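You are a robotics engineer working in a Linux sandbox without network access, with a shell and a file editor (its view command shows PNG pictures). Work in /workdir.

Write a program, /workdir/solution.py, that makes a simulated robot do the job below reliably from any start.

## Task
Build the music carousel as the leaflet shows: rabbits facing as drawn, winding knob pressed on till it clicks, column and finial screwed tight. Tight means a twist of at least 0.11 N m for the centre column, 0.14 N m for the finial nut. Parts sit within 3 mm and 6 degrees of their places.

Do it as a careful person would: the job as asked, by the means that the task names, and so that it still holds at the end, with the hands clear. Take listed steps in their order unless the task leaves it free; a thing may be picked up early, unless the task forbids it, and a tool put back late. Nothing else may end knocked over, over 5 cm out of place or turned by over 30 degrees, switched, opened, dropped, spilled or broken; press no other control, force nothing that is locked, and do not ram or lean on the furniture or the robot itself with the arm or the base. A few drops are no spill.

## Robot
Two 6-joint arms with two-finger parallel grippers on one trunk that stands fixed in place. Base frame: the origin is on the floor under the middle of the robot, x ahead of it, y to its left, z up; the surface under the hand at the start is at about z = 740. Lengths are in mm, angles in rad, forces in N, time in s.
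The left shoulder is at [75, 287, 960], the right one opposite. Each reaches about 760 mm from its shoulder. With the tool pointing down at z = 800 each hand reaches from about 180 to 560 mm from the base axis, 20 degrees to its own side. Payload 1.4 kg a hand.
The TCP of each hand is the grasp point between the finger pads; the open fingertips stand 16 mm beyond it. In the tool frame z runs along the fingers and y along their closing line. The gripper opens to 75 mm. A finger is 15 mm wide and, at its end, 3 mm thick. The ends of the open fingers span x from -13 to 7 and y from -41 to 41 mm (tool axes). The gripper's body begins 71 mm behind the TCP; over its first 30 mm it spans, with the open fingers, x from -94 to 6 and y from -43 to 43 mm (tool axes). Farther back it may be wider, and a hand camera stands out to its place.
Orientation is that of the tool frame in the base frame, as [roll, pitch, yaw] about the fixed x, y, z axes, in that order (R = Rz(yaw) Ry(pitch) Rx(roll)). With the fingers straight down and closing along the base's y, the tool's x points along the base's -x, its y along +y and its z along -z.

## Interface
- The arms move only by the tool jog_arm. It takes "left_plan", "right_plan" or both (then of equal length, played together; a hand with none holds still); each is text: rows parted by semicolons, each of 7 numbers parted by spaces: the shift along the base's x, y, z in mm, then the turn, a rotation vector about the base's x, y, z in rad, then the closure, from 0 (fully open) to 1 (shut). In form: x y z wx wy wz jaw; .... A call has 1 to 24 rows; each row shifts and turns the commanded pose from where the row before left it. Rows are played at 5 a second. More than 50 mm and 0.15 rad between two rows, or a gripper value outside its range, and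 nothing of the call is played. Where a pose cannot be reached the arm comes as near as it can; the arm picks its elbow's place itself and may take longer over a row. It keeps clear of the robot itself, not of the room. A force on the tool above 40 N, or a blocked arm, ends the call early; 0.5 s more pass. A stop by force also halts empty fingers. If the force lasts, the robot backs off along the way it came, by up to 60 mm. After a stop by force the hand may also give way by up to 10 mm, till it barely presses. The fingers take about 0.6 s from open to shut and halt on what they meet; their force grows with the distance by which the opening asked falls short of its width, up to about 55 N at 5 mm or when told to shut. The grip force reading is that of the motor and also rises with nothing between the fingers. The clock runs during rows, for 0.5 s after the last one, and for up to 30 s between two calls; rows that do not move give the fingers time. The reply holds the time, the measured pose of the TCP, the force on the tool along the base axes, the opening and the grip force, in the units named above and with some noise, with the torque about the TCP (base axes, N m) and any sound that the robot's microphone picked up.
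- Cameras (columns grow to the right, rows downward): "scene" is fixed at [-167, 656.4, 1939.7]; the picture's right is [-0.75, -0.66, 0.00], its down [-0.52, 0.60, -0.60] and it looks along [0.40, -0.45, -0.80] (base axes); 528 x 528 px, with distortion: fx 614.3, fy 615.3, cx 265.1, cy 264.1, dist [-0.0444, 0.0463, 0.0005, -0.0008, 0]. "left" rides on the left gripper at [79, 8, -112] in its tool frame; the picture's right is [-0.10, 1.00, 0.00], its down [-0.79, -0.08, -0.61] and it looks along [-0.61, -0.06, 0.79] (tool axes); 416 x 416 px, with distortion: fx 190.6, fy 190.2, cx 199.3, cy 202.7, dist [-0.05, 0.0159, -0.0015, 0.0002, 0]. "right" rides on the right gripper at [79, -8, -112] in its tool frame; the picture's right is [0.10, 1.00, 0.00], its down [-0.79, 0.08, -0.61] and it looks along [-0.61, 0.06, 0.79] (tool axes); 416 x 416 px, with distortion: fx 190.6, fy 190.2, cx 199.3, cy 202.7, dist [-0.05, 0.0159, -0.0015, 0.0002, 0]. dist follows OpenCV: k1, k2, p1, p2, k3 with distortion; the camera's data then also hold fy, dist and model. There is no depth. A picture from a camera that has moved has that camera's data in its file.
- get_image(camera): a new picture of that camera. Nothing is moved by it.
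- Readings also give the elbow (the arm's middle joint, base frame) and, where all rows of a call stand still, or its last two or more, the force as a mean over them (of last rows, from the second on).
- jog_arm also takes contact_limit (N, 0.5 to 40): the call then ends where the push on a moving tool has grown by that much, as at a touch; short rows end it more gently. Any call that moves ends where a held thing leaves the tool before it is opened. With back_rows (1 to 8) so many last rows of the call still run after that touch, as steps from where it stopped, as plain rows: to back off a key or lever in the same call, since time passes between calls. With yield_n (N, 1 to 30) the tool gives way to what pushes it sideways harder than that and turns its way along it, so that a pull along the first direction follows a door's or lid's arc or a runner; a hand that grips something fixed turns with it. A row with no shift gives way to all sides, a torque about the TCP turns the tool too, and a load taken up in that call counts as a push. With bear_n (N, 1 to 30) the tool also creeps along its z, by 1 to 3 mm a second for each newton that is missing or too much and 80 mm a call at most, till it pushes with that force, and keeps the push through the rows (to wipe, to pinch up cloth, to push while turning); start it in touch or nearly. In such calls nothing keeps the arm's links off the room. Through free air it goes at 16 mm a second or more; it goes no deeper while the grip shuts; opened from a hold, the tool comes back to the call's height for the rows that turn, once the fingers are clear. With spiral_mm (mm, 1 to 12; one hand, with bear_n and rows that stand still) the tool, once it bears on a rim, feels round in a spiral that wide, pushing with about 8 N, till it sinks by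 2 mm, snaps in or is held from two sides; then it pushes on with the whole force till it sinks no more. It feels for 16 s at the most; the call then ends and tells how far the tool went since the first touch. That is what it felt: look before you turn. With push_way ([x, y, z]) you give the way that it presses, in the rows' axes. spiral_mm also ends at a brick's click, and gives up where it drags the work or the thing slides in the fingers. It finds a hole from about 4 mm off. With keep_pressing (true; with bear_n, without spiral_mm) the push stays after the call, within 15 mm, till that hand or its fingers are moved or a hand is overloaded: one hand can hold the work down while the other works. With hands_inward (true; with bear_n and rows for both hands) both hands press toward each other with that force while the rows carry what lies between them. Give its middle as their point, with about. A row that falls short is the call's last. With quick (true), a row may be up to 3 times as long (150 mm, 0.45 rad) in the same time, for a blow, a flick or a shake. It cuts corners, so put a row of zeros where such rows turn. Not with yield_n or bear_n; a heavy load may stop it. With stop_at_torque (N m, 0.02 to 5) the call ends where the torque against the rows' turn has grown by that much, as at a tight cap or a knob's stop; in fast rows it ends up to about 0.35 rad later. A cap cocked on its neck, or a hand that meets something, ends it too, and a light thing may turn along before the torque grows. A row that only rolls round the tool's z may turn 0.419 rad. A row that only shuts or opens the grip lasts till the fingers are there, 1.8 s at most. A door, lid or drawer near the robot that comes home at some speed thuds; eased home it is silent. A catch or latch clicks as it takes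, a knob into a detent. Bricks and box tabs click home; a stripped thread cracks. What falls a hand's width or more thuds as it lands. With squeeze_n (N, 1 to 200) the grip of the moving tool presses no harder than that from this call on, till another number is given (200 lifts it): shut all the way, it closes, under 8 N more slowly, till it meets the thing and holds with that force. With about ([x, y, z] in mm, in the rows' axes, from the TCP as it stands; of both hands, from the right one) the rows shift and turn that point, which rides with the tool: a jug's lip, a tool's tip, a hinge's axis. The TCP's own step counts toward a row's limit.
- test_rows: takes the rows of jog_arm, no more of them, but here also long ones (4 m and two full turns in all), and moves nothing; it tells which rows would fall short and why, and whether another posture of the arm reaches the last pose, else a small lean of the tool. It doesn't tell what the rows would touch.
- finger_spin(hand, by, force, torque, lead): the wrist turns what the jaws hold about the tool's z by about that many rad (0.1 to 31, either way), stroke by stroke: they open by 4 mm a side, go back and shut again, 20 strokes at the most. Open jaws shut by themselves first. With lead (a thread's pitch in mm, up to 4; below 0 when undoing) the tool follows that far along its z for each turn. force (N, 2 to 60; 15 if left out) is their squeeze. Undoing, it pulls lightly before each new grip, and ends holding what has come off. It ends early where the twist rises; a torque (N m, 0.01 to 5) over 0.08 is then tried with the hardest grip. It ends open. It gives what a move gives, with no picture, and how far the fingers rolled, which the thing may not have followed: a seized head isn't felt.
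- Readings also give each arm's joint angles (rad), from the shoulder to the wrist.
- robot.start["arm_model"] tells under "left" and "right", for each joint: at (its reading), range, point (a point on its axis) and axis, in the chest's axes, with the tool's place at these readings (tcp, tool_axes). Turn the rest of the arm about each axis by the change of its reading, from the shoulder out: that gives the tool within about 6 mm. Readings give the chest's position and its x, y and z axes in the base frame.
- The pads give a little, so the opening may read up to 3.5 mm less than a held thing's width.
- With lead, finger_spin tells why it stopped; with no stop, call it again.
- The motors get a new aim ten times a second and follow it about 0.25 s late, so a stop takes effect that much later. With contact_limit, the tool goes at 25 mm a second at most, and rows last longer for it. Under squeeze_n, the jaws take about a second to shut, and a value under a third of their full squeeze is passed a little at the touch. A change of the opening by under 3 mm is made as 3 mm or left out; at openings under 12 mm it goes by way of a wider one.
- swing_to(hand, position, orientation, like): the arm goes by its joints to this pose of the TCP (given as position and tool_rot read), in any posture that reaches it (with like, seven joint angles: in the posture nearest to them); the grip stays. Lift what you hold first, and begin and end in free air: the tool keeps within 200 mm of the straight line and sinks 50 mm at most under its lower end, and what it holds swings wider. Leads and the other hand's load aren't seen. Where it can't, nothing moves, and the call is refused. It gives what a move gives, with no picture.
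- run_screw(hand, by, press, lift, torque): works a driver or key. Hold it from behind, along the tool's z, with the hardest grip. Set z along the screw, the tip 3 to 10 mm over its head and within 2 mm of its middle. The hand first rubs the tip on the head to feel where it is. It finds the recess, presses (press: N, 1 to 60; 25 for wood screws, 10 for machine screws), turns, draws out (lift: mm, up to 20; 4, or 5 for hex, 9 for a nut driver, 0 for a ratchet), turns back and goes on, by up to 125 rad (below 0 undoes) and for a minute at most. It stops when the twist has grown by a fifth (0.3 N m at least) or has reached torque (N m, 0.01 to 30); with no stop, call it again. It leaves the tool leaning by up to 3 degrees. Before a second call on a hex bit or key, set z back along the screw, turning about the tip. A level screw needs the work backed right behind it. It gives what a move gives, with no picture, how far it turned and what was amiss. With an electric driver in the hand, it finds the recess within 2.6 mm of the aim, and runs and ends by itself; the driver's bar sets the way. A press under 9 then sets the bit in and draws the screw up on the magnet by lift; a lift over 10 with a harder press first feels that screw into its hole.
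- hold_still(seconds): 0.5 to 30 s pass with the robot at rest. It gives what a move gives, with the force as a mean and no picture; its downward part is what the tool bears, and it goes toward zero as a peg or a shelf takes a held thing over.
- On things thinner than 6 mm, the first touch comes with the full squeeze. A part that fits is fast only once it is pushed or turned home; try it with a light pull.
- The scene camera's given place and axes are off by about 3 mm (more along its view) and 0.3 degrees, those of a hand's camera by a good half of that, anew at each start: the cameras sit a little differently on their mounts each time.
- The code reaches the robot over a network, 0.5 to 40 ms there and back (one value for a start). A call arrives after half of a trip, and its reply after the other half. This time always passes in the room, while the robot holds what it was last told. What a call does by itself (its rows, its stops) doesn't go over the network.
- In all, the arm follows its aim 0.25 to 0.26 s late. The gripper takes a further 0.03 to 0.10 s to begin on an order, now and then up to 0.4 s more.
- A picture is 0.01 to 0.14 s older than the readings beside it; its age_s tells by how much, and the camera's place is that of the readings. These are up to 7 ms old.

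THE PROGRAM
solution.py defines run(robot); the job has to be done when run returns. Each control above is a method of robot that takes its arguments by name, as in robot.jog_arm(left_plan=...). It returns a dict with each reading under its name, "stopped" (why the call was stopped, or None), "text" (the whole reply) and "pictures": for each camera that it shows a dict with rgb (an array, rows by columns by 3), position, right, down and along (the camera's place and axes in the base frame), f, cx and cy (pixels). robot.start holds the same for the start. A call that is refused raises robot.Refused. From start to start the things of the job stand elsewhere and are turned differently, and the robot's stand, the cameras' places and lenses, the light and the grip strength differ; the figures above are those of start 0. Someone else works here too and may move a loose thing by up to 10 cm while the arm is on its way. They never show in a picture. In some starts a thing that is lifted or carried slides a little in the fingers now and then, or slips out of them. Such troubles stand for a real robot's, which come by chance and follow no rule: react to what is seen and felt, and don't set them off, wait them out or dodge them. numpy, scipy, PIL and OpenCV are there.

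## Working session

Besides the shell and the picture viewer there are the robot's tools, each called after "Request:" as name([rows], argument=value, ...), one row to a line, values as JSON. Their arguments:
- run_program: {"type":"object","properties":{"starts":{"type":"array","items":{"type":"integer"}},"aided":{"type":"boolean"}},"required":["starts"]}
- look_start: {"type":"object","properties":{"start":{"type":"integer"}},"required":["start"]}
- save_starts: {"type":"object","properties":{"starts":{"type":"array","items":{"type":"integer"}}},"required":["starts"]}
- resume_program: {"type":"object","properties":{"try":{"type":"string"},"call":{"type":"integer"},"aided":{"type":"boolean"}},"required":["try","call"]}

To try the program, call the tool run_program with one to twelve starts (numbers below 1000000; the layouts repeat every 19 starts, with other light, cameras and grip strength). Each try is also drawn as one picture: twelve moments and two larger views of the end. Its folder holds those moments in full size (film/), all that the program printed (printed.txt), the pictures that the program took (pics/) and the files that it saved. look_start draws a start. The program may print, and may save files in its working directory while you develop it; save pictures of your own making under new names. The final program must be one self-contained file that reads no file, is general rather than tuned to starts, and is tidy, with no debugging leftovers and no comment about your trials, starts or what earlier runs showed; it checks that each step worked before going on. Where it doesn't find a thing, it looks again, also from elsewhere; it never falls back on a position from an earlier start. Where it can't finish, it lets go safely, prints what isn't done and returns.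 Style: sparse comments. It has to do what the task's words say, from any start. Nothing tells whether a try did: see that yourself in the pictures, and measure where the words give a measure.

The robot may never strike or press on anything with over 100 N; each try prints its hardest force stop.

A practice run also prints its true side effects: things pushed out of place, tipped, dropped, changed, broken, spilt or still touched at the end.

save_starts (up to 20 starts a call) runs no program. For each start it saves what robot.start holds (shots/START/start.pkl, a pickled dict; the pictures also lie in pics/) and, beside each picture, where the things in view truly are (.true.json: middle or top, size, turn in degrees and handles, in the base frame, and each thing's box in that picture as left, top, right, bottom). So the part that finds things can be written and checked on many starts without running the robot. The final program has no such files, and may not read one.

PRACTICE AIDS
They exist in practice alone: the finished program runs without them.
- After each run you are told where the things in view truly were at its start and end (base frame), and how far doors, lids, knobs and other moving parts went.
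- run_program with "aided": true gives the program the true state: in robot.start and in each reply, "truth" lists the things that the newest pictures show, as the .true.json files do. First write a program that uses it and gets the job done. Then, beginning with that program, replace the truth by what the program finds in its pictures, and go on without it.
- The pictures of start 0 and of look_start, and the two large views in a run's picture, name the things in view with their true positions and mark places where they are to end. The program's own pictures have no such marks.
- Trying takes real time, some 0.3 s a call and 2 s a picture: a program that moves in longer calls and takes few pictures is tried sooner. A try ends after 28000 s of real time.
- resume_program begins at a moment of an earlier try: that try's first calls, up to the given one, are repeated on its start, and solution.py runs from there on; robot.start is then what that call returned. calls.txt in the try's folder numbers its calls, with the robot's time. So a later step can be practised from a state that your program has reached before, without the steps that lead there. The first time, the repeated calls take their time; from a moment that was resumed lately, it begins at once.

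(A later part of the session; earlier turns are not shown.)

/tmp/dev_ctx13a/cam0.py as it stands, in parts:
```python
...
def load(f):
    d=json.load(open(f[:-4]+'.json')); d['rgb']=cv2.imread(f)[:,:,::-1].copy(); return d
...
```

View /workdir/v/a.png

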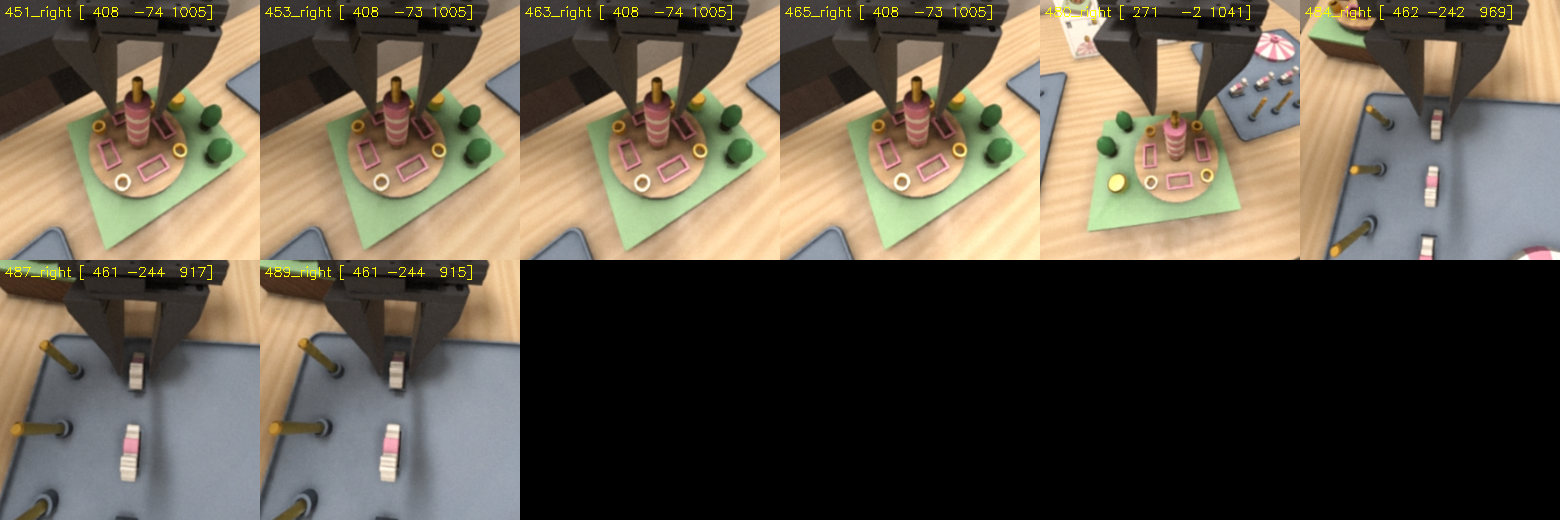

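```bash
cd /workdir && python - <<'E'
import cv2,glob,numpy as np,json
d='/workdir/runs/039_start176/'
fs=sorted((f for f in glob.glob(d+'pics/*.png') if not f.split('/')[-1].startswith('000')),key=lambda f:int(f.split('/')[-1].split('_')[0]))
gets=[int(l.split()[0]) for l in open(d+'calls.txt') if 'get_image' in l]
print(len(fs),len(gets))
ims=[]
for f,g in zip(fs,gets):
    if not 497<=g<=535: continue
    a=cv2.imread(f)
    if 'scene' not in f: a=a[::-1,::-1][60:416,30:386]
    a=cv2.resize(a,(300,300)); p=json.load(open(f[:-4]+'.json'))['position']
    cv2.putText(a,str(g)+' '+str(np.round(p).astype(int)),(4,16),0,0.45,(0,255,255),1); ims.append(a)
while len(ims)%5: ims.append(ims[0]*0)
cv2.imwrite('/workdir/v/a.png',np.vstack([np.hstack(ims[i:i+5]) for i in range(0,len(ims),5)]))
E
```

```text
808 808
```

View /workdir/v/a.png

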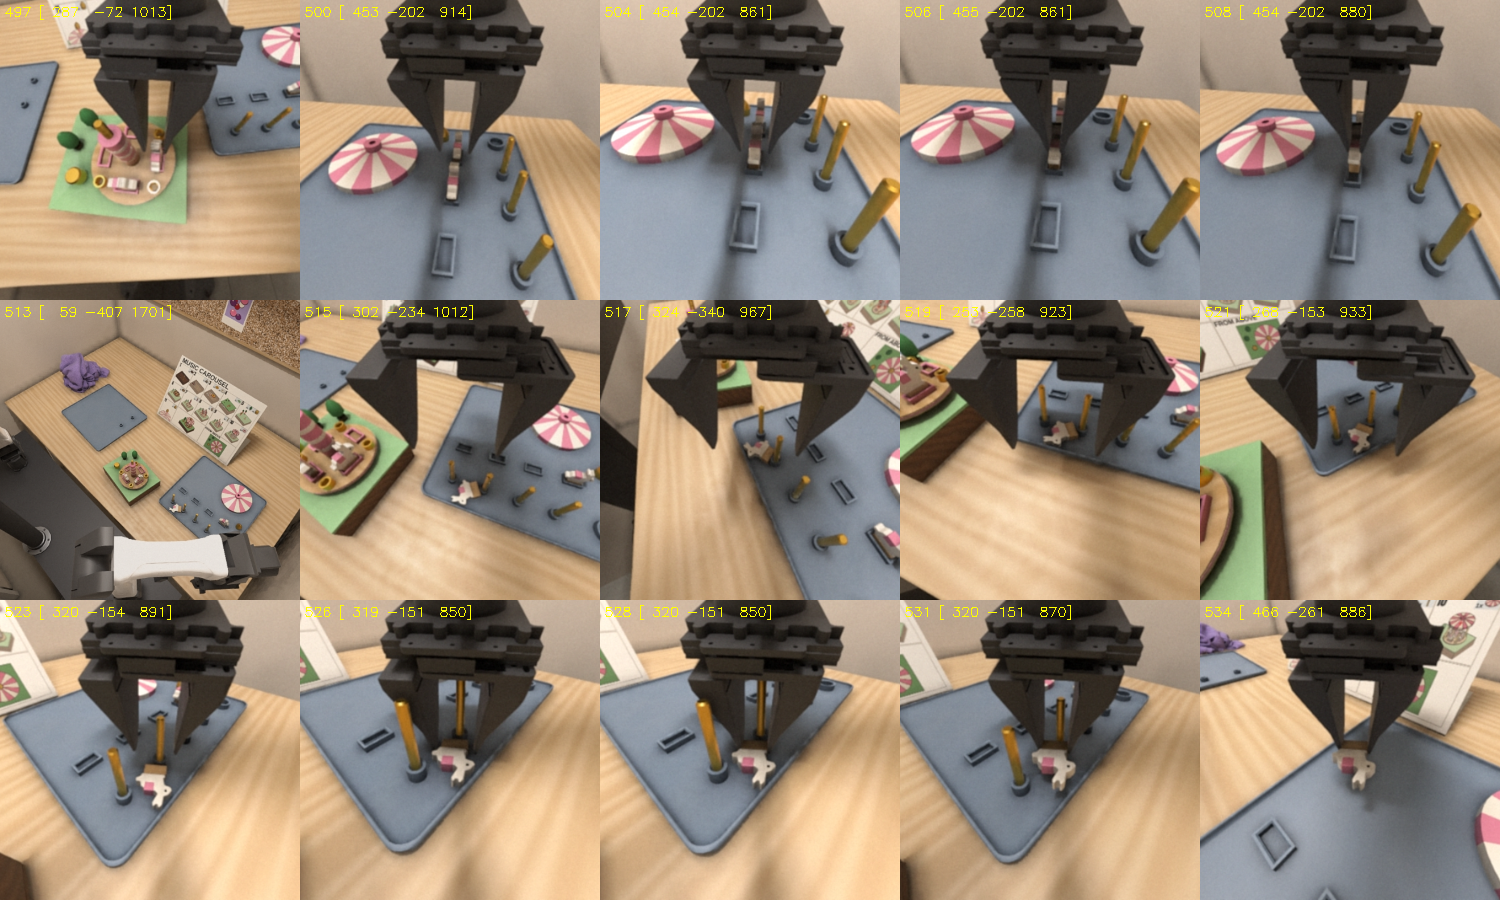

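```bash
cd /workdir && cat > dev/fp.py <<'E'
# fp.py RUNDIR n0 n1 [cols size]: pictures of a final-build run by call number
import cv2,glob,numpy as np,json,sys
d=glob.glob('/workdir/runs/'+sys.argv[1]+'*')[0]+'/'; n0,n1=int(sys.argv[2]),int(sys.argv[3]); cols,size=(int(x) for x in (sys.argv[4:6] or (6,250)))
fs=sorted((f for f in glob.glob(d+'pics/*.png') if not f.split('/')[-1].startswith('000')),key=lambda f:int(f.split('/')[-1].split('_')[0]))
gets=[int(l.split()[0]) for l in open(d+'calls.txt') if 'get_image' in l]
ims=[]
for f,g in zip(fs,gets):
    if not n0<=g<=n1: continue
    a=cv2.imread(f)
    if 'scene' not in f: a=a[::-1,::-1][60:416,30:386]
    a=cv2.resize(a,(size,size)); p=json.load(open(f[:-4]+'.json'))['position']
    cv2.putText(a,str(g)+' '+str(np.round(p).astype(int)),(4,16),0,0.45,(0,255,255),1); ims.append(a)
while len(ims)%cols: ims.append(ims[0]*0)
cv2.imwrite('/workdir/v/a.png',np.vstack([np.hstack(ims[i:i+cols]) for i in range(0,len(ims),cols)]))
E
python dev/fp.py 039_start176 535 598; awk '$1>=535 && $1<=600 {printf "%s:%s:%s ", $1,$2,substr($4,1,1)}' runs/039_start176/calls.txt
```

```text
535:868.9:j 536:868.9:g 537:871.8:j 538:872.7:j 539:872.8:g 540:874.1:j 541:875.2:j 542:877.1:j 543:879.5:j 544:879.5:g 545:884.2:j 546:884.2:g 547:888.2:j 548:888.2:g 549:913.7:j 550:913.7:g 551:915.5:j 552:916.6:j 553:916.6:g 554:918.0:j 555:918.9:j 556:919.9:j 557:919.9:g 558:921.2:j 559:922.2:j 560:923.1:j 561:923.1:g 562:924.8:j 563:924.9:g 564:926.2:j 565:928.0:j 566:928.0:g 567:934.5:j 568:938.0:j 569:938.1:g 570:940.5:j 571:941.4:j 572:941.4:g 573:943.5:j 574:944.4:j 575:945.4:j 576:945.4:g 577:949.0:j 578:950.0:j 579:950.0:g 580:952.1:j 581:953.2:j 582:955.1:j 583:960.6:j 584:963.9:j 585:963.9:g 586:968.1:j 587:968.1:g 588:972.3:j 589:972.3:g 590:982.1:j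 591:986.9:j 592:986.9:g 593:992.4:j 594:992.4:g 595:998.7:j 596:998.7:g 597:1003.1:j 598:1003.2:g 599:1007.2:j 600:1007.2:g 
```

View /workdir/v/a.png

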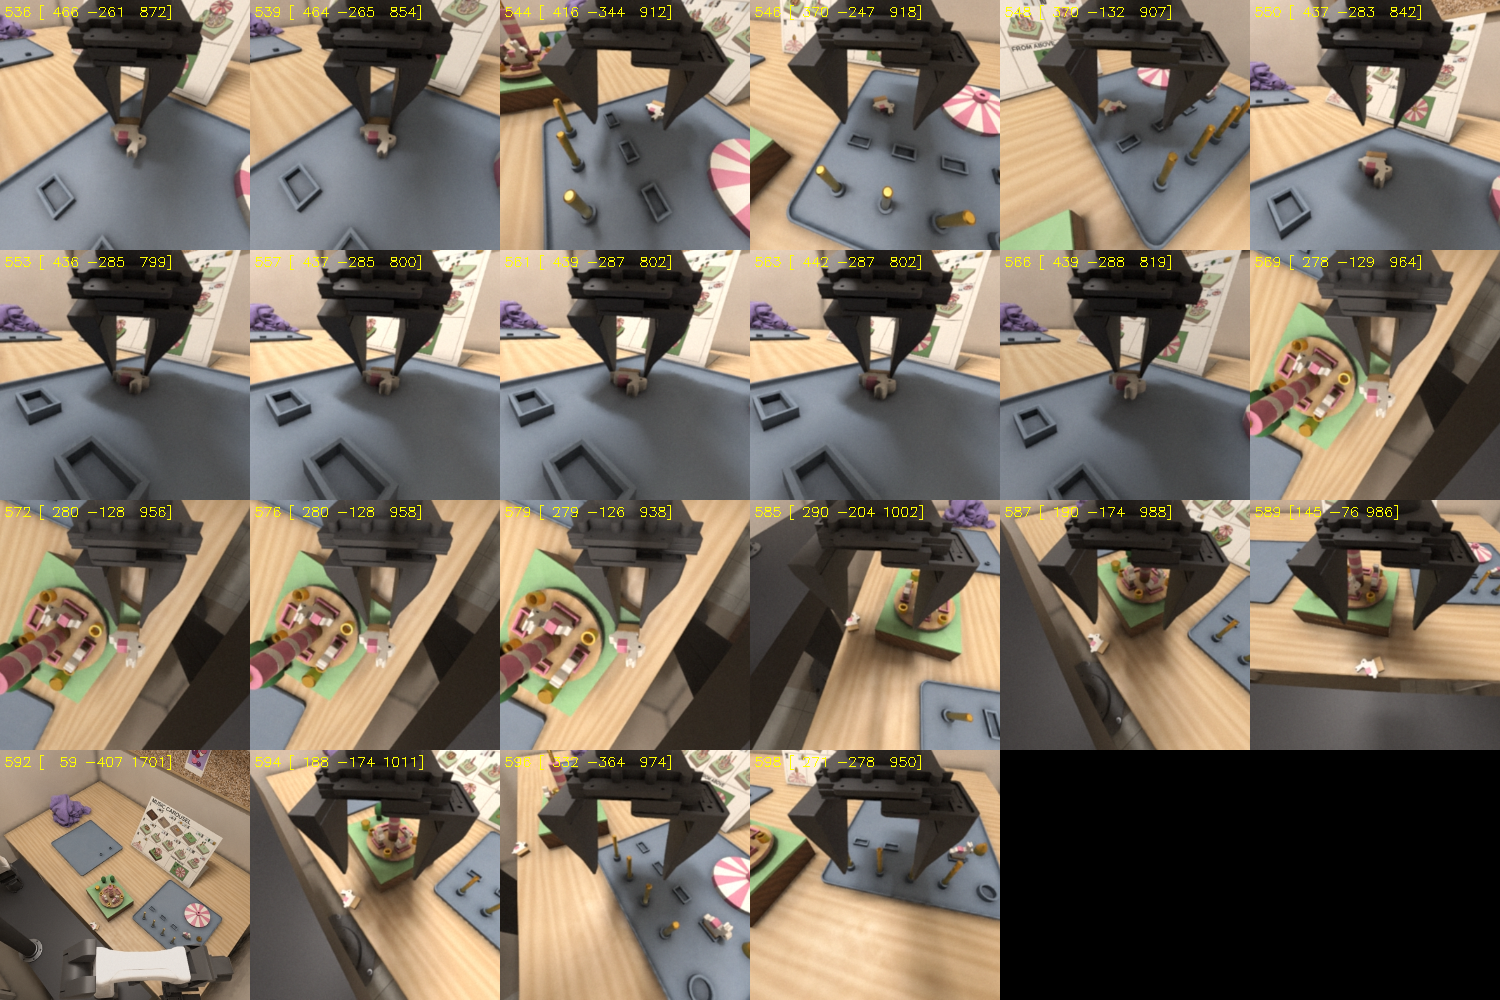

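```bash
cd /workdir && cmp solution.py /tmp/final_c.py && echo same && wc -l solution.py dev/p*.py && ls runs | tail -15
```

```text
same
  1977 solution.py
    93 dev/p0_head.py
   127 dev/p1_shape.py
   118 dev/p2_parts.py
   133 dev/p3_view.py
    73 dev/p4_kin.py
   194 dev/p5_world.py
   244 dev/p6_find.py
   186 dev/p7_arm.py
   829 dev/p8_job.py
    17 dev/p9_run.py
    18 dev/pi.py
    26 dev/pl.py
    58 dev/pm.py
  4093 total
038_start175
038_start182
038_start183
039_start169
039_start170
039_start172
039_start173
039_start174
039_start176
039_start177
039_start178
039_start179
039_start180
039_start181
039_start184
```

```bash
cd /workdir && sed -n 1,520p solution.py
```

```text
"""Builds the music carousel of the leaflet, guided by models fitted to the pictures."""
from collections import namedtuple
from copy import copy
from functools import cached_property, lru_cache
from itertools import product

import cv2
import numpy as np
from scipy.linalg import block_diag
from scipy.spatial import ConvexHull
from scipy.spatial.transform import Rotation

TABLE = 740.0
PLATFORM = (155.0, 905.0)  # the front and the top of the robot's own body
DEG = np.pi / 180


# ---------------------------------------------------------------- poses

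def rot(v):
    return cv2.Rodrigues(np.array(v, float))[0]


def rotvec(R):
    return Rotation.from_matrix(R).as_rotvec()


def pose(R, p):
    T = np.eye(4)
    T[:3, :3], T[:3, 3] = R, p
    return T


def at(x=0.0, y=0.0, z=0.0, yaw=0.0):
    return pose(rot([0, 0, yaw]), [x, y, z])


def inv(T):
    return pose(T[:3, :3].T, -T[:3, :3].T @ T[:3, 3])


def apply(T, P):
    return np.asarray(P, float) @ T[:3, :3].T + T[:3, 3]


def yaw_of(T):
    return np.arctan2(T[1, 0] - T[0, 1], T[0, 0] + T[1, 1])


def lean(T):
    return np.arccos(np.clip(T[2, 2], -1, 1))


def lies(T):
    return lean(T) > 50 * DEG


def above(T, height):
    return at(z=height) @ T


def upright(T):
    return at(*T[:3, 3], yaw_of(T))


def flat(R):
    """R, tipped till the axis that is nearest to the vertical is vertical."""
    k = np.abs(R[2]).argmax()
    return rot(np.cross(R[:, k], [0, 0, np.sign(R[2, k])])) @ R


def wrap(a, period=2 * np.pi):
    return (a + period / 2) % period - period / 2


def nudged(T, d):
    """T shifted by d[:3] and turned by d[3:] about its own origin, in the outer axes."""
    return pose(rot(d[3:]) @ T[:3, :3], T[:3, 3] + d[:3])


def gap(A, B):
    """The nudge that takes B to A."""
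    return np.r_[A[:3, 3] - B[:3, 3], rotvec(A[:3, :3] @ B[:3, :3].T)]


def norm(v):
    return float(np.linalg.norm(v))


def unit(v):
    return v / np.maximum(np.linalg.norm(v, axis=-1, keepdims=True), 1e-9)


# ---------------------------------------------------------------- shapes

class Shape:
    """A rigid thing made of turned profiles and convex blocks."""

    def __init__(self):
        self.cones, self.hulls, self.circles, self.lines = [], [], [], []
        self.corners = []

    def turned(self, colour, profile, x=0.0, y=0.0, creases=None):
        """Profile points (r, z) run up the outside and inward over the top."""
        for a, b in zip(profile, profile[1:]):
            self.cones.append((x, y, *a, *b, *colour))
        for i, (r, z) in enumerate(profile):
            if r > 0 and (creases is None or i in creases):
                self.circles.append((x, y, r, z))
            self.corners += [(x + r * np.cos(a), y + r * np.sin(a), z) for a in np.arange(12) * np.pi / 6]
        return self

    def tube(self, colour, outer, inner, z0, z1, x=0.0, y=0.0):
        self.turned(colour, [(outer, z0), (outer, z1), (inner, z1)], x, y)
        if inner:
            self.turned(np.multiply(colour, 0.35), [(inner, z1), (inner, z0), (0, z0 + 0.01)], x, y, creases=())
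        return self

    def block(self, colour, points, edges=True):
        P = np.array(points, float)
        planes = ConvexHull(P).equations
        planes = planes[np.sort(np.unique(planes.round(3) + 0.0, axis=0, return_index=True)[1])]
        self.hulls.append((planes, colour))
        on = (np.abs(P @ planes[:, :3].T + planes[:, 3]) < 0.02).astype(int)
        if edges:
            self.lines += [(P[i], P[j]) for i, j in zip(*np.nonzero(np.triu(on @ on.T >= 2, 1)))]
        self.corners += list(P)
        return self

    def box(self, colour, a, b, z0, z1, T=np.eye(4), edges=True):
        corners = [(x, y, z) for x in (-a / 2, a / 2) for y in (-b / 2, b / 2) for z in (z0, z1)]
        return self.block(colour, apply(T, corners), edges)

    def frame(self, colour, a, b, wall, z0, z1, T=np.eye(4)):
        """Four walls round an opening of a by b."""
        for s in (-1, 1):
            self.box(colour, a + 2 * wall, wall, z0, z1, T @ at(0, s * (b + wall) / 2), False)
            self.box(colour, wall, b, z0, z1, T @ at(s * (a + wall) / 2), False)
        for w in (0, wall):
            ring = [(sx * (a / 2 + w), sy * (b / 2 + w)) for sx, sy in ((-1, -1), (1, -1), (1, 1), (-1, 1))]
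            for p, q in zip(ring, ring[1:] + ring[:1]):
                for line in ([(*p, z0), (*q, z0)], [(*p, z1), (*q, z1)], [(*p, z0), (*p, z1)]):
                    self.lines.append(tuple(apply(T, line)))
        return self

    @cached_property
    def ball(self):
        lo, hi = np.min(self.corners, 0), np.max(self.corners, 0)
        return (lo + hi) / 2, norm(hi - lo) / 2

    @cached_property
    def outline(self):
        return np.vstack([self.edges(np.array([0, 0, 500.0]), 5)[0], self.corners])

    def distance(self, P):
        """About how far each point lies outside the shape."""
        d = np.full(len(P), np.inf)
        for x, y, r0, z0, r1, z1, *_ in self.cones:
            if z1 > z0 + 0.05:
                side = np.hypot(P[:, 0] - x, P[:, 1] - y) - np.interp(P[:, 2], (z0, z1), (r0, r1))
                end = np.maximum(z0 - P[:, 2], P[:, 2] - z1)
                d = np.minimum(d, np.where((side > 0) & (end > 0), np.hypot(side, end), np.maximum(side, end)))
        for planes, _ in self.hulls:
            d = np.minimum(d, (P @ planes[:, :3].T + planes[:, 3]).max(1))
        return d

    def edges(self, eye, step):
        """Points and tangents along the creases and along the outline as seen from eye."""
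        lines = list(self.lines)
        for x, y, r0, z0, r1, z1, *_ in self.cones:
            if abs(z1 - z0) > 0.5:
                c = (r0 + (r1 - r0) * (eye[2] - z0) / (z1 - z0)) / (np.hypot(eye[0] - x, eye[1] - y) + 1e-9)
                for s in (-1, 1) if abs(c) < 1 else ():
                    a = np.arctan2(eye[1] - y, eye[0] - x) + s * np.arccos(c)
                    u, o = np.array([np.cos(a), np.sin(a), 0]), np.array([x, y, 0])
                    lines.append((o + r0 * u + [0, 0, z0], o + r1 * u + [0, 0, z1]))
        P, T = [], []
        for p, q in lines:
            n = int(norm(q - p) / step + 0.613)
            P.append(p + (q - p) * ((np.arange(n) + 0.5) / max(n, 1))[:, None])
            T.append(np.tile(unit(q - p), (n, 1)))
        for x, y, r, z in self.circles:
            n = int(2 * np.pi * r / step) + 3
            a = np.arange(n) * 2 * np.pi / n
            P.append(np.c_[x + r * np.cos(a), y + r * np.sin(a), np.full(n, z)])
            T.append(np.c_[-np.sin(a), np.cos(a), np.zeros(n)])
        return np.vstack(P), np.vstack(T)

    def cast(self, eye, D):
        """Distance, normal and colour where the rays from eye along D first meet the shape."""
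        far, N, C = np.full(len(D), np.inf), np.zeros((len(D), 3)), np.zeros((len(D), 3))
        for x, y, r0, z0, r1, z1, *colour in self.cones:
            ox, oy = eye[0] - x, eye[1] - y
            if abs(z1 - z0) < 0.05:
                t = (z0 - eye[2]) / (D[:, 2] + 1e-12)
                r = np.hypot(ox + t * D[:, 0], oy + t * D[:, 1])
                ok = (r >= min(r0, r1)) & (r <= max(r0, r1))
            else:
                k = (r1 - r0) / (z1 - z0)
                re = r0 + k * (eye[2] - z0)
                a = D[:, 0] ** 2 + D[:, 1] ** 2 - (k * D[:, 2]) ** 2 + 1e-12
                b = ox * D[:, 0] + oy * D[:, 1] - re * k * D[:, 2]
                disc = b * b - a * (ox * ox + oy * oy - re * re)
                t = (-b - np.sign(z1 - z0) * np.sqrt(np.abs(disc))) / a
                z = eye[2] + t * D[:, 2]
                ok = (disc > 0) & (z >= min(z0, z1)) & (z <= max(z0, z1))
            i = np.nonzero(ok & (t > 0) & (t < far))[0]
            if len(i):
                radial = unit(np.c_[ox + t[i] * D[i, 0], oy + t[i] * D[i, 1]])
                far[i], N[i], C[i] = t[i], unit(np.c_[radial * (z1 - z0), np.full(len(i), r0 - r1)]), colour
        for planes, colour in self.hulls:
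            toward = D @ planes[:, :3].T + 1e-12
            t = -(planes[:, :3] @ eye + planes[:, 3]) / toward
            enter = np.where(toward < 0, t, -np.inf)
            t_in = enter.max(1)
            i = np.nonzero((t_in < np.where(toward > 0, t, np.inf).min(1)) & (t_in > 0) & (t_in < far))[0]
            far[i], N[i], C[i] = t_in[i], planes[enter[i].argmax(1), :3], colour
        return far, N, C


# ---------------------------------------------------------------- the kit and the gripper

PINE, WALNUT, MAPLE, BARK = (205, 172, 118), (92, 62, 48), (185, 145, 85), (60, 42, 30)
BRASS, STEEL, AMBER, WHITE = (190, 138, 35), (135, 124, 108), (215, 148, 30), (215, 210, 195)
GREEN, FIR, PINK, BLUE, SLATE = (135, 190, 115), (38, 95, 48), (200, 105, 130), (100, 120, 135), (80, 95, 108)
DARK = (45, 44, 40)

SPINDLE, PIN, SHAFT = (20, 0), (-28, -17), (-58, -28)
TREES = ((-74, 18), (-52, 55))
SADDLES = [at(yaw=k * np.pi / 2) @ at(0, -36) for k in range(4)]
SOCKETS = [at(yaw=(k + 0.5) * np.pi / 2) @ at(49) for k in range(4)]

# What lies where on each tray.
LAYOUT = {
    "base tray": [("movement", 115, -105), ("large gear", -45, -95), ("small gear", 40, -100), ("deck", -50, 60),
                  ("tree", 110, 20), ("tree", 110, 90), ("knob", -125, -100)],
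    "top tray": [("turntable", -85, 75), ("column", 122, -110), ("canopy", 60, 75), ("finial", 130, -15)]
    + [("rabbit", -115 + 65 * k, -45) for k in range(4)] + [("pole", -115 + 55 * k, -110) for k in range(4)],
}


def tray_shape(name):
    s = Shape().box(BLUE, 312, 292, 0, 5, edges=False)
    rim = [(0, 0), (0, 10.1), (1.2, 11.3), (2.8, 11.3), (4, 10.1), (4, 0)]
    for side in (-1, 1):
        s.block(BLUE, [(end * 146, side * (150 - u), z) for u, z in rim for end in (-1, 1)])
        s.block(BLUE, [(side * (160 - u), end * 136, z) for u, z in rim for end in (-1, 1)])
    s.lines = [(p, q) for p, q in s.lines if norm(p - q) > 50]
    cups = {"tree": (8, 5, 5, 13.5), "pole": (8, 5.4, 5, 17), "column": (15, 12.4, 5, 14.7)}
    for kind, x, y in LAYOUT[name]:
        if kind in cups:
            s.tube(SLATE, *cups[kind], x, y)
        elif kind == "rabbit":
            s.frame(SLATE, 27, 13.2, 2.3, 5, 12, at(x, y))
    return s


def kit_shapes():
    S = {name: tray_shape(name) for name in LAYOUT}
    s = S["case"] = Shape().frame(WALNUT, 174, 134, 8, 0, 44).box(WALNUT, 174, 134, 0, 8)
    s.turned(BRASS, [(7.8, 8), (7.8, 26), (3.7, 26), (3.7, 88.5), (2.2, 90), (0, 90)], *SPINDLE)
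    s.turned(BRASS, [(4.9, 8), (4.9, 26), (2.7, 26), (2.7, 39), (1.7, 40), (0, 40)], *PIN)
    s.frame(MAPLE, 44.5, 36.9, 2.4, 8, 12.5, at(*SHAFT))
    s = S["movement"] = Shape().box((85, 80, 75), 41.2, 33.4, 0, 15.2).box(STEEL, 41.1, 33.3, 15, 15.25, edges=False)
    s.tube(BRASS, 10, 0, 18, 21.8).turned((170, 160, 145), [(2.9, 21.8), (2.9, 55.5), (1.9, 56.5), (0, 56.5)])
    S["small gear"] = Shape().turned(WHITE, [(21.5, 0), (21.5, 3.9), (7.9, 3.9)]).tube(WHITE, 7.9, 2.7, 3.9, 15)
    S["large gear"] = Shape().turned(AMBER, [(29, 0), (29, 3.7), (9.2, 3.7)]).tube(AMBER, 9.2, 4.2, 3.7, 15)
    s = S["deck"] = Shape().box(GREEN, 190, 150, 6, 11).tube(MAPLE, 12.9, 4.3, 11, 22, *SPINDLE)
    s.turned((30, 40, 25), [(4.4, 11.02), (0, 11.02)], *SHAFT)
    for place in TREES:
        s.tube(BARK, 7.8, 4, 11, 19, *place)
    s = S["tree"] = Shape().turned(BARK, [(0, 0), (4.2, 0), (4.2, 16)], creases=())
    s.turned(FIR, [(4.2, 16), (9, 16), (11.3, 20), (11.3, 33.5), (5, 46.8), (0, 49)], creases=(1,))
    s = S["knob"] = Shape().turned(BRASS, [(3, 0), (11.1, 0), (11.1, 15.4), (9.7, 17), (0, 17)])
    s.turned(BARK, [(0, 0), (3, 0)], creases=())
    s = S["turntable"] = Shape().turned((150, 85, 85), [(58.1, 0), (58.1, 6)])
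    s.turned(MAPLE, [(58.1, 6), (11, 6)], creases=()).tube(MAPLE, 11, 4.1, 6, 18)
    for saddle, socket in zip(SADDLES, SOCKETS):
        s.frame(PINK, 24.9, 11, 3.1, 6, 12.8, saddle).tube(BRASS, 7.1, 3.9, 6, 16.4, *socket[:2, 3])
    s = S["column"] = Shape().turned(PINK, [(10.9, 58), (10.9, 71.6), (3.9, 71.6)])
    s.turned(PINK, [(0, 0), (10.9, 0)], creases=())
    bands = (0, 12, 18, 32, 38, 52, 58)
    for k in range(6):
        s.turned(WHITE if k % 2 else PINK, [(10.9, bands[k]), (10.9, bands[k + 1])], creases=(0,))
    s.turned((140, 100, 25), [(3.9, 71.6), (3.9, 94.4), (2.9, 95.4), (0, 95.4)], creases=(1,))
    s = S["rabbit"] = Shape().box((165, 125, 65), 24.2, 9.7, 0, 11.6).box(PINK, 9, 10.7, 22, 30.4, at(-3.8))
    for outline in ([(-12.5, 12), (-13, 24), (-9, 29.5), (2, 30), (10.5, 24), (10, 12)],
                    [(-13, 15), (-18, 18), (-18, 20), (-13, 21.5)],
                    [(2, 30), (5, 33.5), (10.5, 35), (14, 33.5), (18, 29.5), (17.5, 26.5), (10.5, 24)],
                    [(5, 33.5), (2.5, 43), (4, 45), (9.5, 44.5), (10.5, 35)]):
        s.block(WHITE, [(x, y, z) for x, z in outline for y in (-5, 5)])
    S["pole"] = Shape().turned(BRASS, [(0, 0), (3.6, 0), (3.6, 67.2), (2.8, 68), (0, 68)], creases=(1, 2))
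    s = S["canopy"] = Shape().turned((210, 160, 165), [(60, 0), (60, 10.8), (11.2, 24.6)])
    s.tube(PINK, 11.2, 4.2, 24.6, 34.8)
    S["finial"] = Shape().turned(BRASS, [(0, 0), (10.3, 0), (10.3, 11.7), (2.4, 25.4), (0, 25.4)])
    return S


SHAPES = kit_shapes()

# A finger's sections in the tool frame: z, x of the back edge, y of the inner and of the outer face.
FINGER = np.array([(13.6, -4, -0.2, 2.7), (0, -19.1, 0.4, 5.2), (-12, -28.6, 0.9, 7.2), (-30, -43.6, 1.6, 14.5),
                   (-42, -53.3, 2.1, 19.6), (-50, -68, 2.5, 22.9), (-56, -94, 2.7, 23.7), (-63.3, -94, 3, 24.5)])
FRONT, TIP = 6.5, 16.0


def finger_shape(side, carriage):
    s = Shape()
    levels = [[(x, side * y, z) for x in (FRONT, back) for y in ys] for z, back, *ys in FINGER]
    for lower, upper in zip(levels, levels[1:]):
        s.block(DARK, lower + upper)
    if carriage:
        s.box(DARK, 48.5, 60.6, -69.5, -63.2, at(-19.8, -5.2 * side))
    return s


def palm_shape(side):
    s = Shape().box(DARK, 86, 81.6, -80, -70.6, at(-45, -2.7 * side)).box(DARK, 70, 73.4, -86.9, -80, at(-43.4))
    return s.turned(DARK, [(28.4, -170), (28.4, -86.9)], -44)


def skin(low, high, step):
    """Points over the outside of a box or a rectangle."""
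    P = np.array(list(product(*(np.linspace(a, b, int((b - a) / step) + 2) for a, b in zip(low, high)))))
    return P[((P == low) | (P == high)).any(1)]


@lru_cache(64)
def gripper_points(opening):
    """Points over the fingers, the wrist, the palm and the camera, to keep clear of things."""
    P = [(x, y, z) for x in (-110, -44, 10) for y in (-45, 0, 45) for z in (-140, -190)]
    for z in [*range(int(TIP), -43, -4), *np.arange(-44, -57, -1.5), -60]:
        back, inner, outer = (np.interp(-z, -FINGER[:, 0], FINGER[:, k]) for k in (1, 2, 3))
        P += [(x, side * (opening / 2 + y), z) for x, y in skin((back, inner), (FRONT, outer), 5) for side in (-1, 1)]
    return np.vstack([P, skin((-94, -43, -100), (6, 43, -64), 5), skin((6, -10, -130), (66, 10, -108), 8),
                      skin((66, -24, -142), (106, 24, -100), 8)])
# ---------------------------------------------------------------- pictures

OPPONENT = np.array([[1 / 3, 1 / 3, 1 / 3], [1.5, -1.5, 0], [0.7, 0.7, -1.4]])


def sample(image, uv):
    flat = np.asarray(uv, np.float32).reshape(-1, 2)
    padded = np.resize(flat, (len(flat) // 1024 + 1, 1024, 2))
    got = cv2.remap(image, padded, None, cv2.INTER_LINEAR, borderMode=cv2.BORDER_REPLICATE)
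    return got.reshape(-1, 3)[:len(flat)].reshape(*np.shape(uv)[:-1], 3)


class View:
    """A picture with its lens and its colour gradients."""

    def __init__(self, picture, smooth=0.7):
        self.rgb = np.asarray(picture["rgb"], np.float32)
        self.size = np.array(self.rgb.shape[1::-1])
        self.f = np.array([picture["f"], picture.get("fy", picture["f"])])
        self.c = np.array([picture["cx"], picture["cy"]])
        self.dist = np.array(picture.get("dist", np.zeros(5)), float)
        u, _, vt = np.linalg.svd(np.array([picture[k] for k in ("right", "down", "along")], float).T)
        self.given = pose(u @ vt, picture["position"])
        self.mean = cv2.GaussianBlur(self.rgb, (0, 0), 2.5) + 14
        self.fine, self.wide = self.gradients(smooth), self.gradients(1.6)

    def gradients(self, sigma):
        soft = cv2.GaussianBlur(self.rgb, (0, 0), sigma)
        return [cv2.Scharr(soft, cv2.CV_32F, dx, 1 - dx, scale=1 / 32) for dx in (1, 0)]

    def project(self, P):
        """Pixels of points in the camera's frame."""
        x, y = np.moveaxis(np.clip(P[..., :2] / np.maximum(P[..., 2:], 1e-3), -1.8, 1.8), -1, 0)
        k1, k2, p1, p2, k3 = self.dist
        r2 = x * x + y * y
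        s = 1 + r2 * (k1 + r2 * (k2 + r2 * k3))
        return self.c + self.f * np.stack([x * s + 2 * p1 * x * y + p2 * (r2 + 2 * x * x),
                                           y * s + 2 * p2 * x * y + p1 * (r2 + 2 * y * y)], -1)

    def rays(self, uv):
        P = np.c_[(uv - self.c) / self.f, np.ones(len(uv))]
        for _ in range(6):
            P[:, :2] += (uv - self.project(P)) / self.f
        return unit(P)

    def inside(self, uv, margin=4):
        return np.all((uv > margin) & (uv < self.size - 1 - margin), -1)

    def across(self, gradients, uv, e):
        """How well the colour step at uv, across each edge of e, agrees with the expected one."""
        g = sample(gradients[0], uv) * e.normal[:, :1] + sample(gradients[1], uv) * e.normal[:, 1:]
        return (g / sample(self.mean, e.uv if gradients is self.fine else uv)) @ OPPONENT.T


def trace(items, camera, D):
    """Distance, shaded colour and item index for rays D (camera's frame); items are (shape, pose) pairs."""
    eye, D = camera[:3, 3], D @ camera[:3, :3].T
    far = np.where(D[:, 2] < -0.02, (TABLE - eye[2]) / np.minimum(D[:, 2], -0.02), 1e5)
    colour, up = np.tile(np.array(PINE, float), (len(D), 1)), np.ones(len(D))
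    who = np.full(len(D), -1)
    for k, (shape, T) in enumerate(items):
        middle, radius = shape.ball
        o = apply(T, middle) - eye
        i = np.nonzero(o @ o - np.maximum(D @ o, 0) ** 2 < radius ** 2)[0]
        if len(i):
            t, N, C = shape.cast(apply(inv(T), eye), D[i] @ T[:3, :3])
            near = t < far[i] + 0.01
            i = i[near]
            far[i], colour[i], up[i], who[i] = t[near], C[near], N[near] @ T[2, :3], k
    return far, colour * (0.66 + 0.34 * up[:, None]), who


class Edges:
    """The edge points of the wanted items that a camera should see, with the colour step across each."""

    def __init__(self, view, camera, items, wanted, spacing=2.5):
        parts = []
        for k in wanted:
            shape, T = items[k]
            eye = apply(inv(T), camera[:3, 3])
            step = spacing * max(norm(eye - shape.ball[0]), 100) / view.f[0]
            P, tangent = shape.edges(eye, step)
            C = inv(camera) @ T
            parts.append(np.c_[np.full(len(P), k), P, apply(C, P), apply(C, P + 0.1 * tangent)])
        A = np.vstack(parts)
        A = A[(A[:, 6] > 20) & view.inside(view.project(A[:, 4:7]))]
        uv = view.project(A[:, 4:7])
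        along = view.project(A[:, 7:10]) - uv
        distance = np.linalg.norm(A[:, 4:7], axis=1)
        normal = unit(along)[:, ::-1] * [1, -1]
        offsets = np.array([0.25, 1.0, -1.0, 3.0, -3.0, -0.25])[:, None, None]
        far, colour, who = trace(items, camera, view.rays((uv + offsets * normal).reshape(-1, 2)))
        far, colour, who = far.reshape(6, -1), colour.reshape(6, -1, 3), who.reshape(6, -1)
        step = (colour[1] - colour[2]) / ((colour[1] + colour[2]) / 2 + 14) @ OPPONENT.T
        size = np.linalg.norm(step, axis=1)
        own = who == A[:, 0]
        covered = ((far < distance - 4) & ~own & (who >= 0)).any(0)
        keep = (np.maximum(far[0], far[5]) > distance - 1) & ~covered & (size > 0.15) & (own[1] | own[2])
        keep &= np.linalg.norm(along, axis=1) > 0.03 * view.f[0] / distance
        rival = sum(np.linalg.norm((colour[a] - colour[b]) / (colour[a] + 14) @ OPPONENT.T, axis=1)
                    for a, b in ((1, 3), (2, 4)))
        self.item, self.point, self.uv, self.normal = A[keep, 0].astype(int), A[keep, 1:4], uv[keep], normal[keep]
        self.way, self.size = unit(step[keep]), size[keep]
        self.trust = (np.minimum(size / 0.6, 1) / (1 + 1.5 * rival / np.maximum(size, 0.1)))[keep]

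    def subset(self, chosen):
        few = copy(self)
        few.__dict__ = {name: value[chosen] for name, value in vars(self).items()}
        return few

    def agreement(self, g):
        along = (g * self.way).sum(-1)
        return along - 0.4 * np.sqrt(np.maximum((g * g).sum(-1) - along ** 2, 0))

    def score(self, view, uv):
        """From 0 to 1 for each point: whether its edge shows at uv."""
        s = self.agreement(view.across(view.wide, uv, self))
        return np.clip(s / (0.03 + 0.09 * self.size), -0.3, 1) * view.inside(uv, 1)

    def match(self, view, uv, reach):
        """The offset along each normal from uv to the edge in the picture, and its weight."""
        d = np.arange(-reach - 0.5, reach + 0.6, 0.5)
        g = view.across(view.fine, uv + d[:, None, None] * self.normal, self)
        s, a = self.agreement(g), (g * self.way).sum(-1)
        peak = (a[1:-1] >= a[:-2]) & (a[1:-1] > a[2:])
        merit = peak * np.maximum(s[1:-1], 0) * np.exp(-0.7 * (d[1:-1, None] / reach) ** 2)
        k, i = merit.argmax(0) + 1, np.arange(len(uv))
        curve = np.minimum(a[k - 1, i] - 2 * a[k, i] + a[k + 1, i], -1e-9)
        offset = d[k] + np.clip(0.25 * (a[k - 1, i] - a[k + 1, i]) / curve, -0.3, 0.3)
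        strength = np.clip((s[k, i] - 0.012) / (0.02 + 0.08 * self.size), 0, 1)
        return offset, self.trust * strength * (merit[k - 1, i] > 0)


# ---------------------------------------------------------------- arm geometry

SIDE = {"left": -1, "right": 1}
FOREARM = np.hypot(245, 60)
LOW = np.array([-2.5, -1.45, 0.45, -1.45, -1.45, -1.98])
HIGH = np.array([2.5, 1.97, 2.97, 1.45, 1.45, 1.98])
STIFFNESS = np.array([80.0, 80, 80, 10, 10, 10]) * 1000
MASSES = (0.0, 1.47, 0.98, 0.47, 0.40, 0.75)


def tool_axes(yaw, tilt):
    """Fingers down, leaning forward by tilt, the camera behind them."""
    return rot([0, 0, yaw]) @ rot([0, np.pi - tilt, 0])


def chain(hand, q):
    """The tool's pose, and the joints' points and axes."""
    p, R = np.array([60, -300 * SIDE[hand], 960.0]), np.eye(3)
    points, axes = [], []
    for angle, k, link in zip(q, (2, 1, 1, 1, 0, 2),
                              ([20, 0, 0], [0, 0, 264], [-60, 0, 245], [0, 0, 74], [0, 0, 0], [44, 0, 166.3])):
        points.append(p)
        axes.append(R[:, k])
        R = R @ rot(np.eye(3)[k] * angle)
        p = p + R @ link
    return pose(R, p), np.array(points), np.array(axes)


def forward(hand, q):
    return chain(hand, q)[0]


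def jacobian(hand, q, point=None):
    T, points, axes = chain(hand, q)
    return np.vstack([np.cross(axes, (T[:3, 3] if point is None else point) - points).T, axes.T])


def joints(hand, T):
    """Joint angles for a tool pose; the arm is stretched toward a pose that it can't reach."""
    c = apply(T, [-44, 0, -166.3]) - [60, -300 * SIDE[hand], 960]
    heading = np.arctan2(c[1], c[0])
    M = rot([0, 0, -heading]) @ T[:3, :3]
    pitch = np.arctan2(M[0, 2], M[2, 2]) % (2 * np.pi)
    r, h = np.hypot(c[0], c[1]) - 20 - 74 * np.sin(pitch), c[2] - 74 * np.cos(pitch)
    bend = np.arccos(np.clip((r * r + h * h - 264 ** 2 - FOREARM ** 2) / (2 * 264 * FOREARM), -1, 1))
    shoulder = np.arctan2(r, h) - np.arctan2(FOREARM * np.sin(bend), 264 + FOREARM * np.cos(bend))
    elbow = bend + np.arctan2(60, 245)
    M = rot([0, -pitch, 0]) @ M
    sway = np.arctan2(-M[1, 2], M[2, 2])
    M = rot([-sway, 0, 0]) @ M
    return np.array([heading, shoulder, elbow, pitch - shoulder - elbow, sway, np.arctan2(M[1, 0], M[0, 0])])
```

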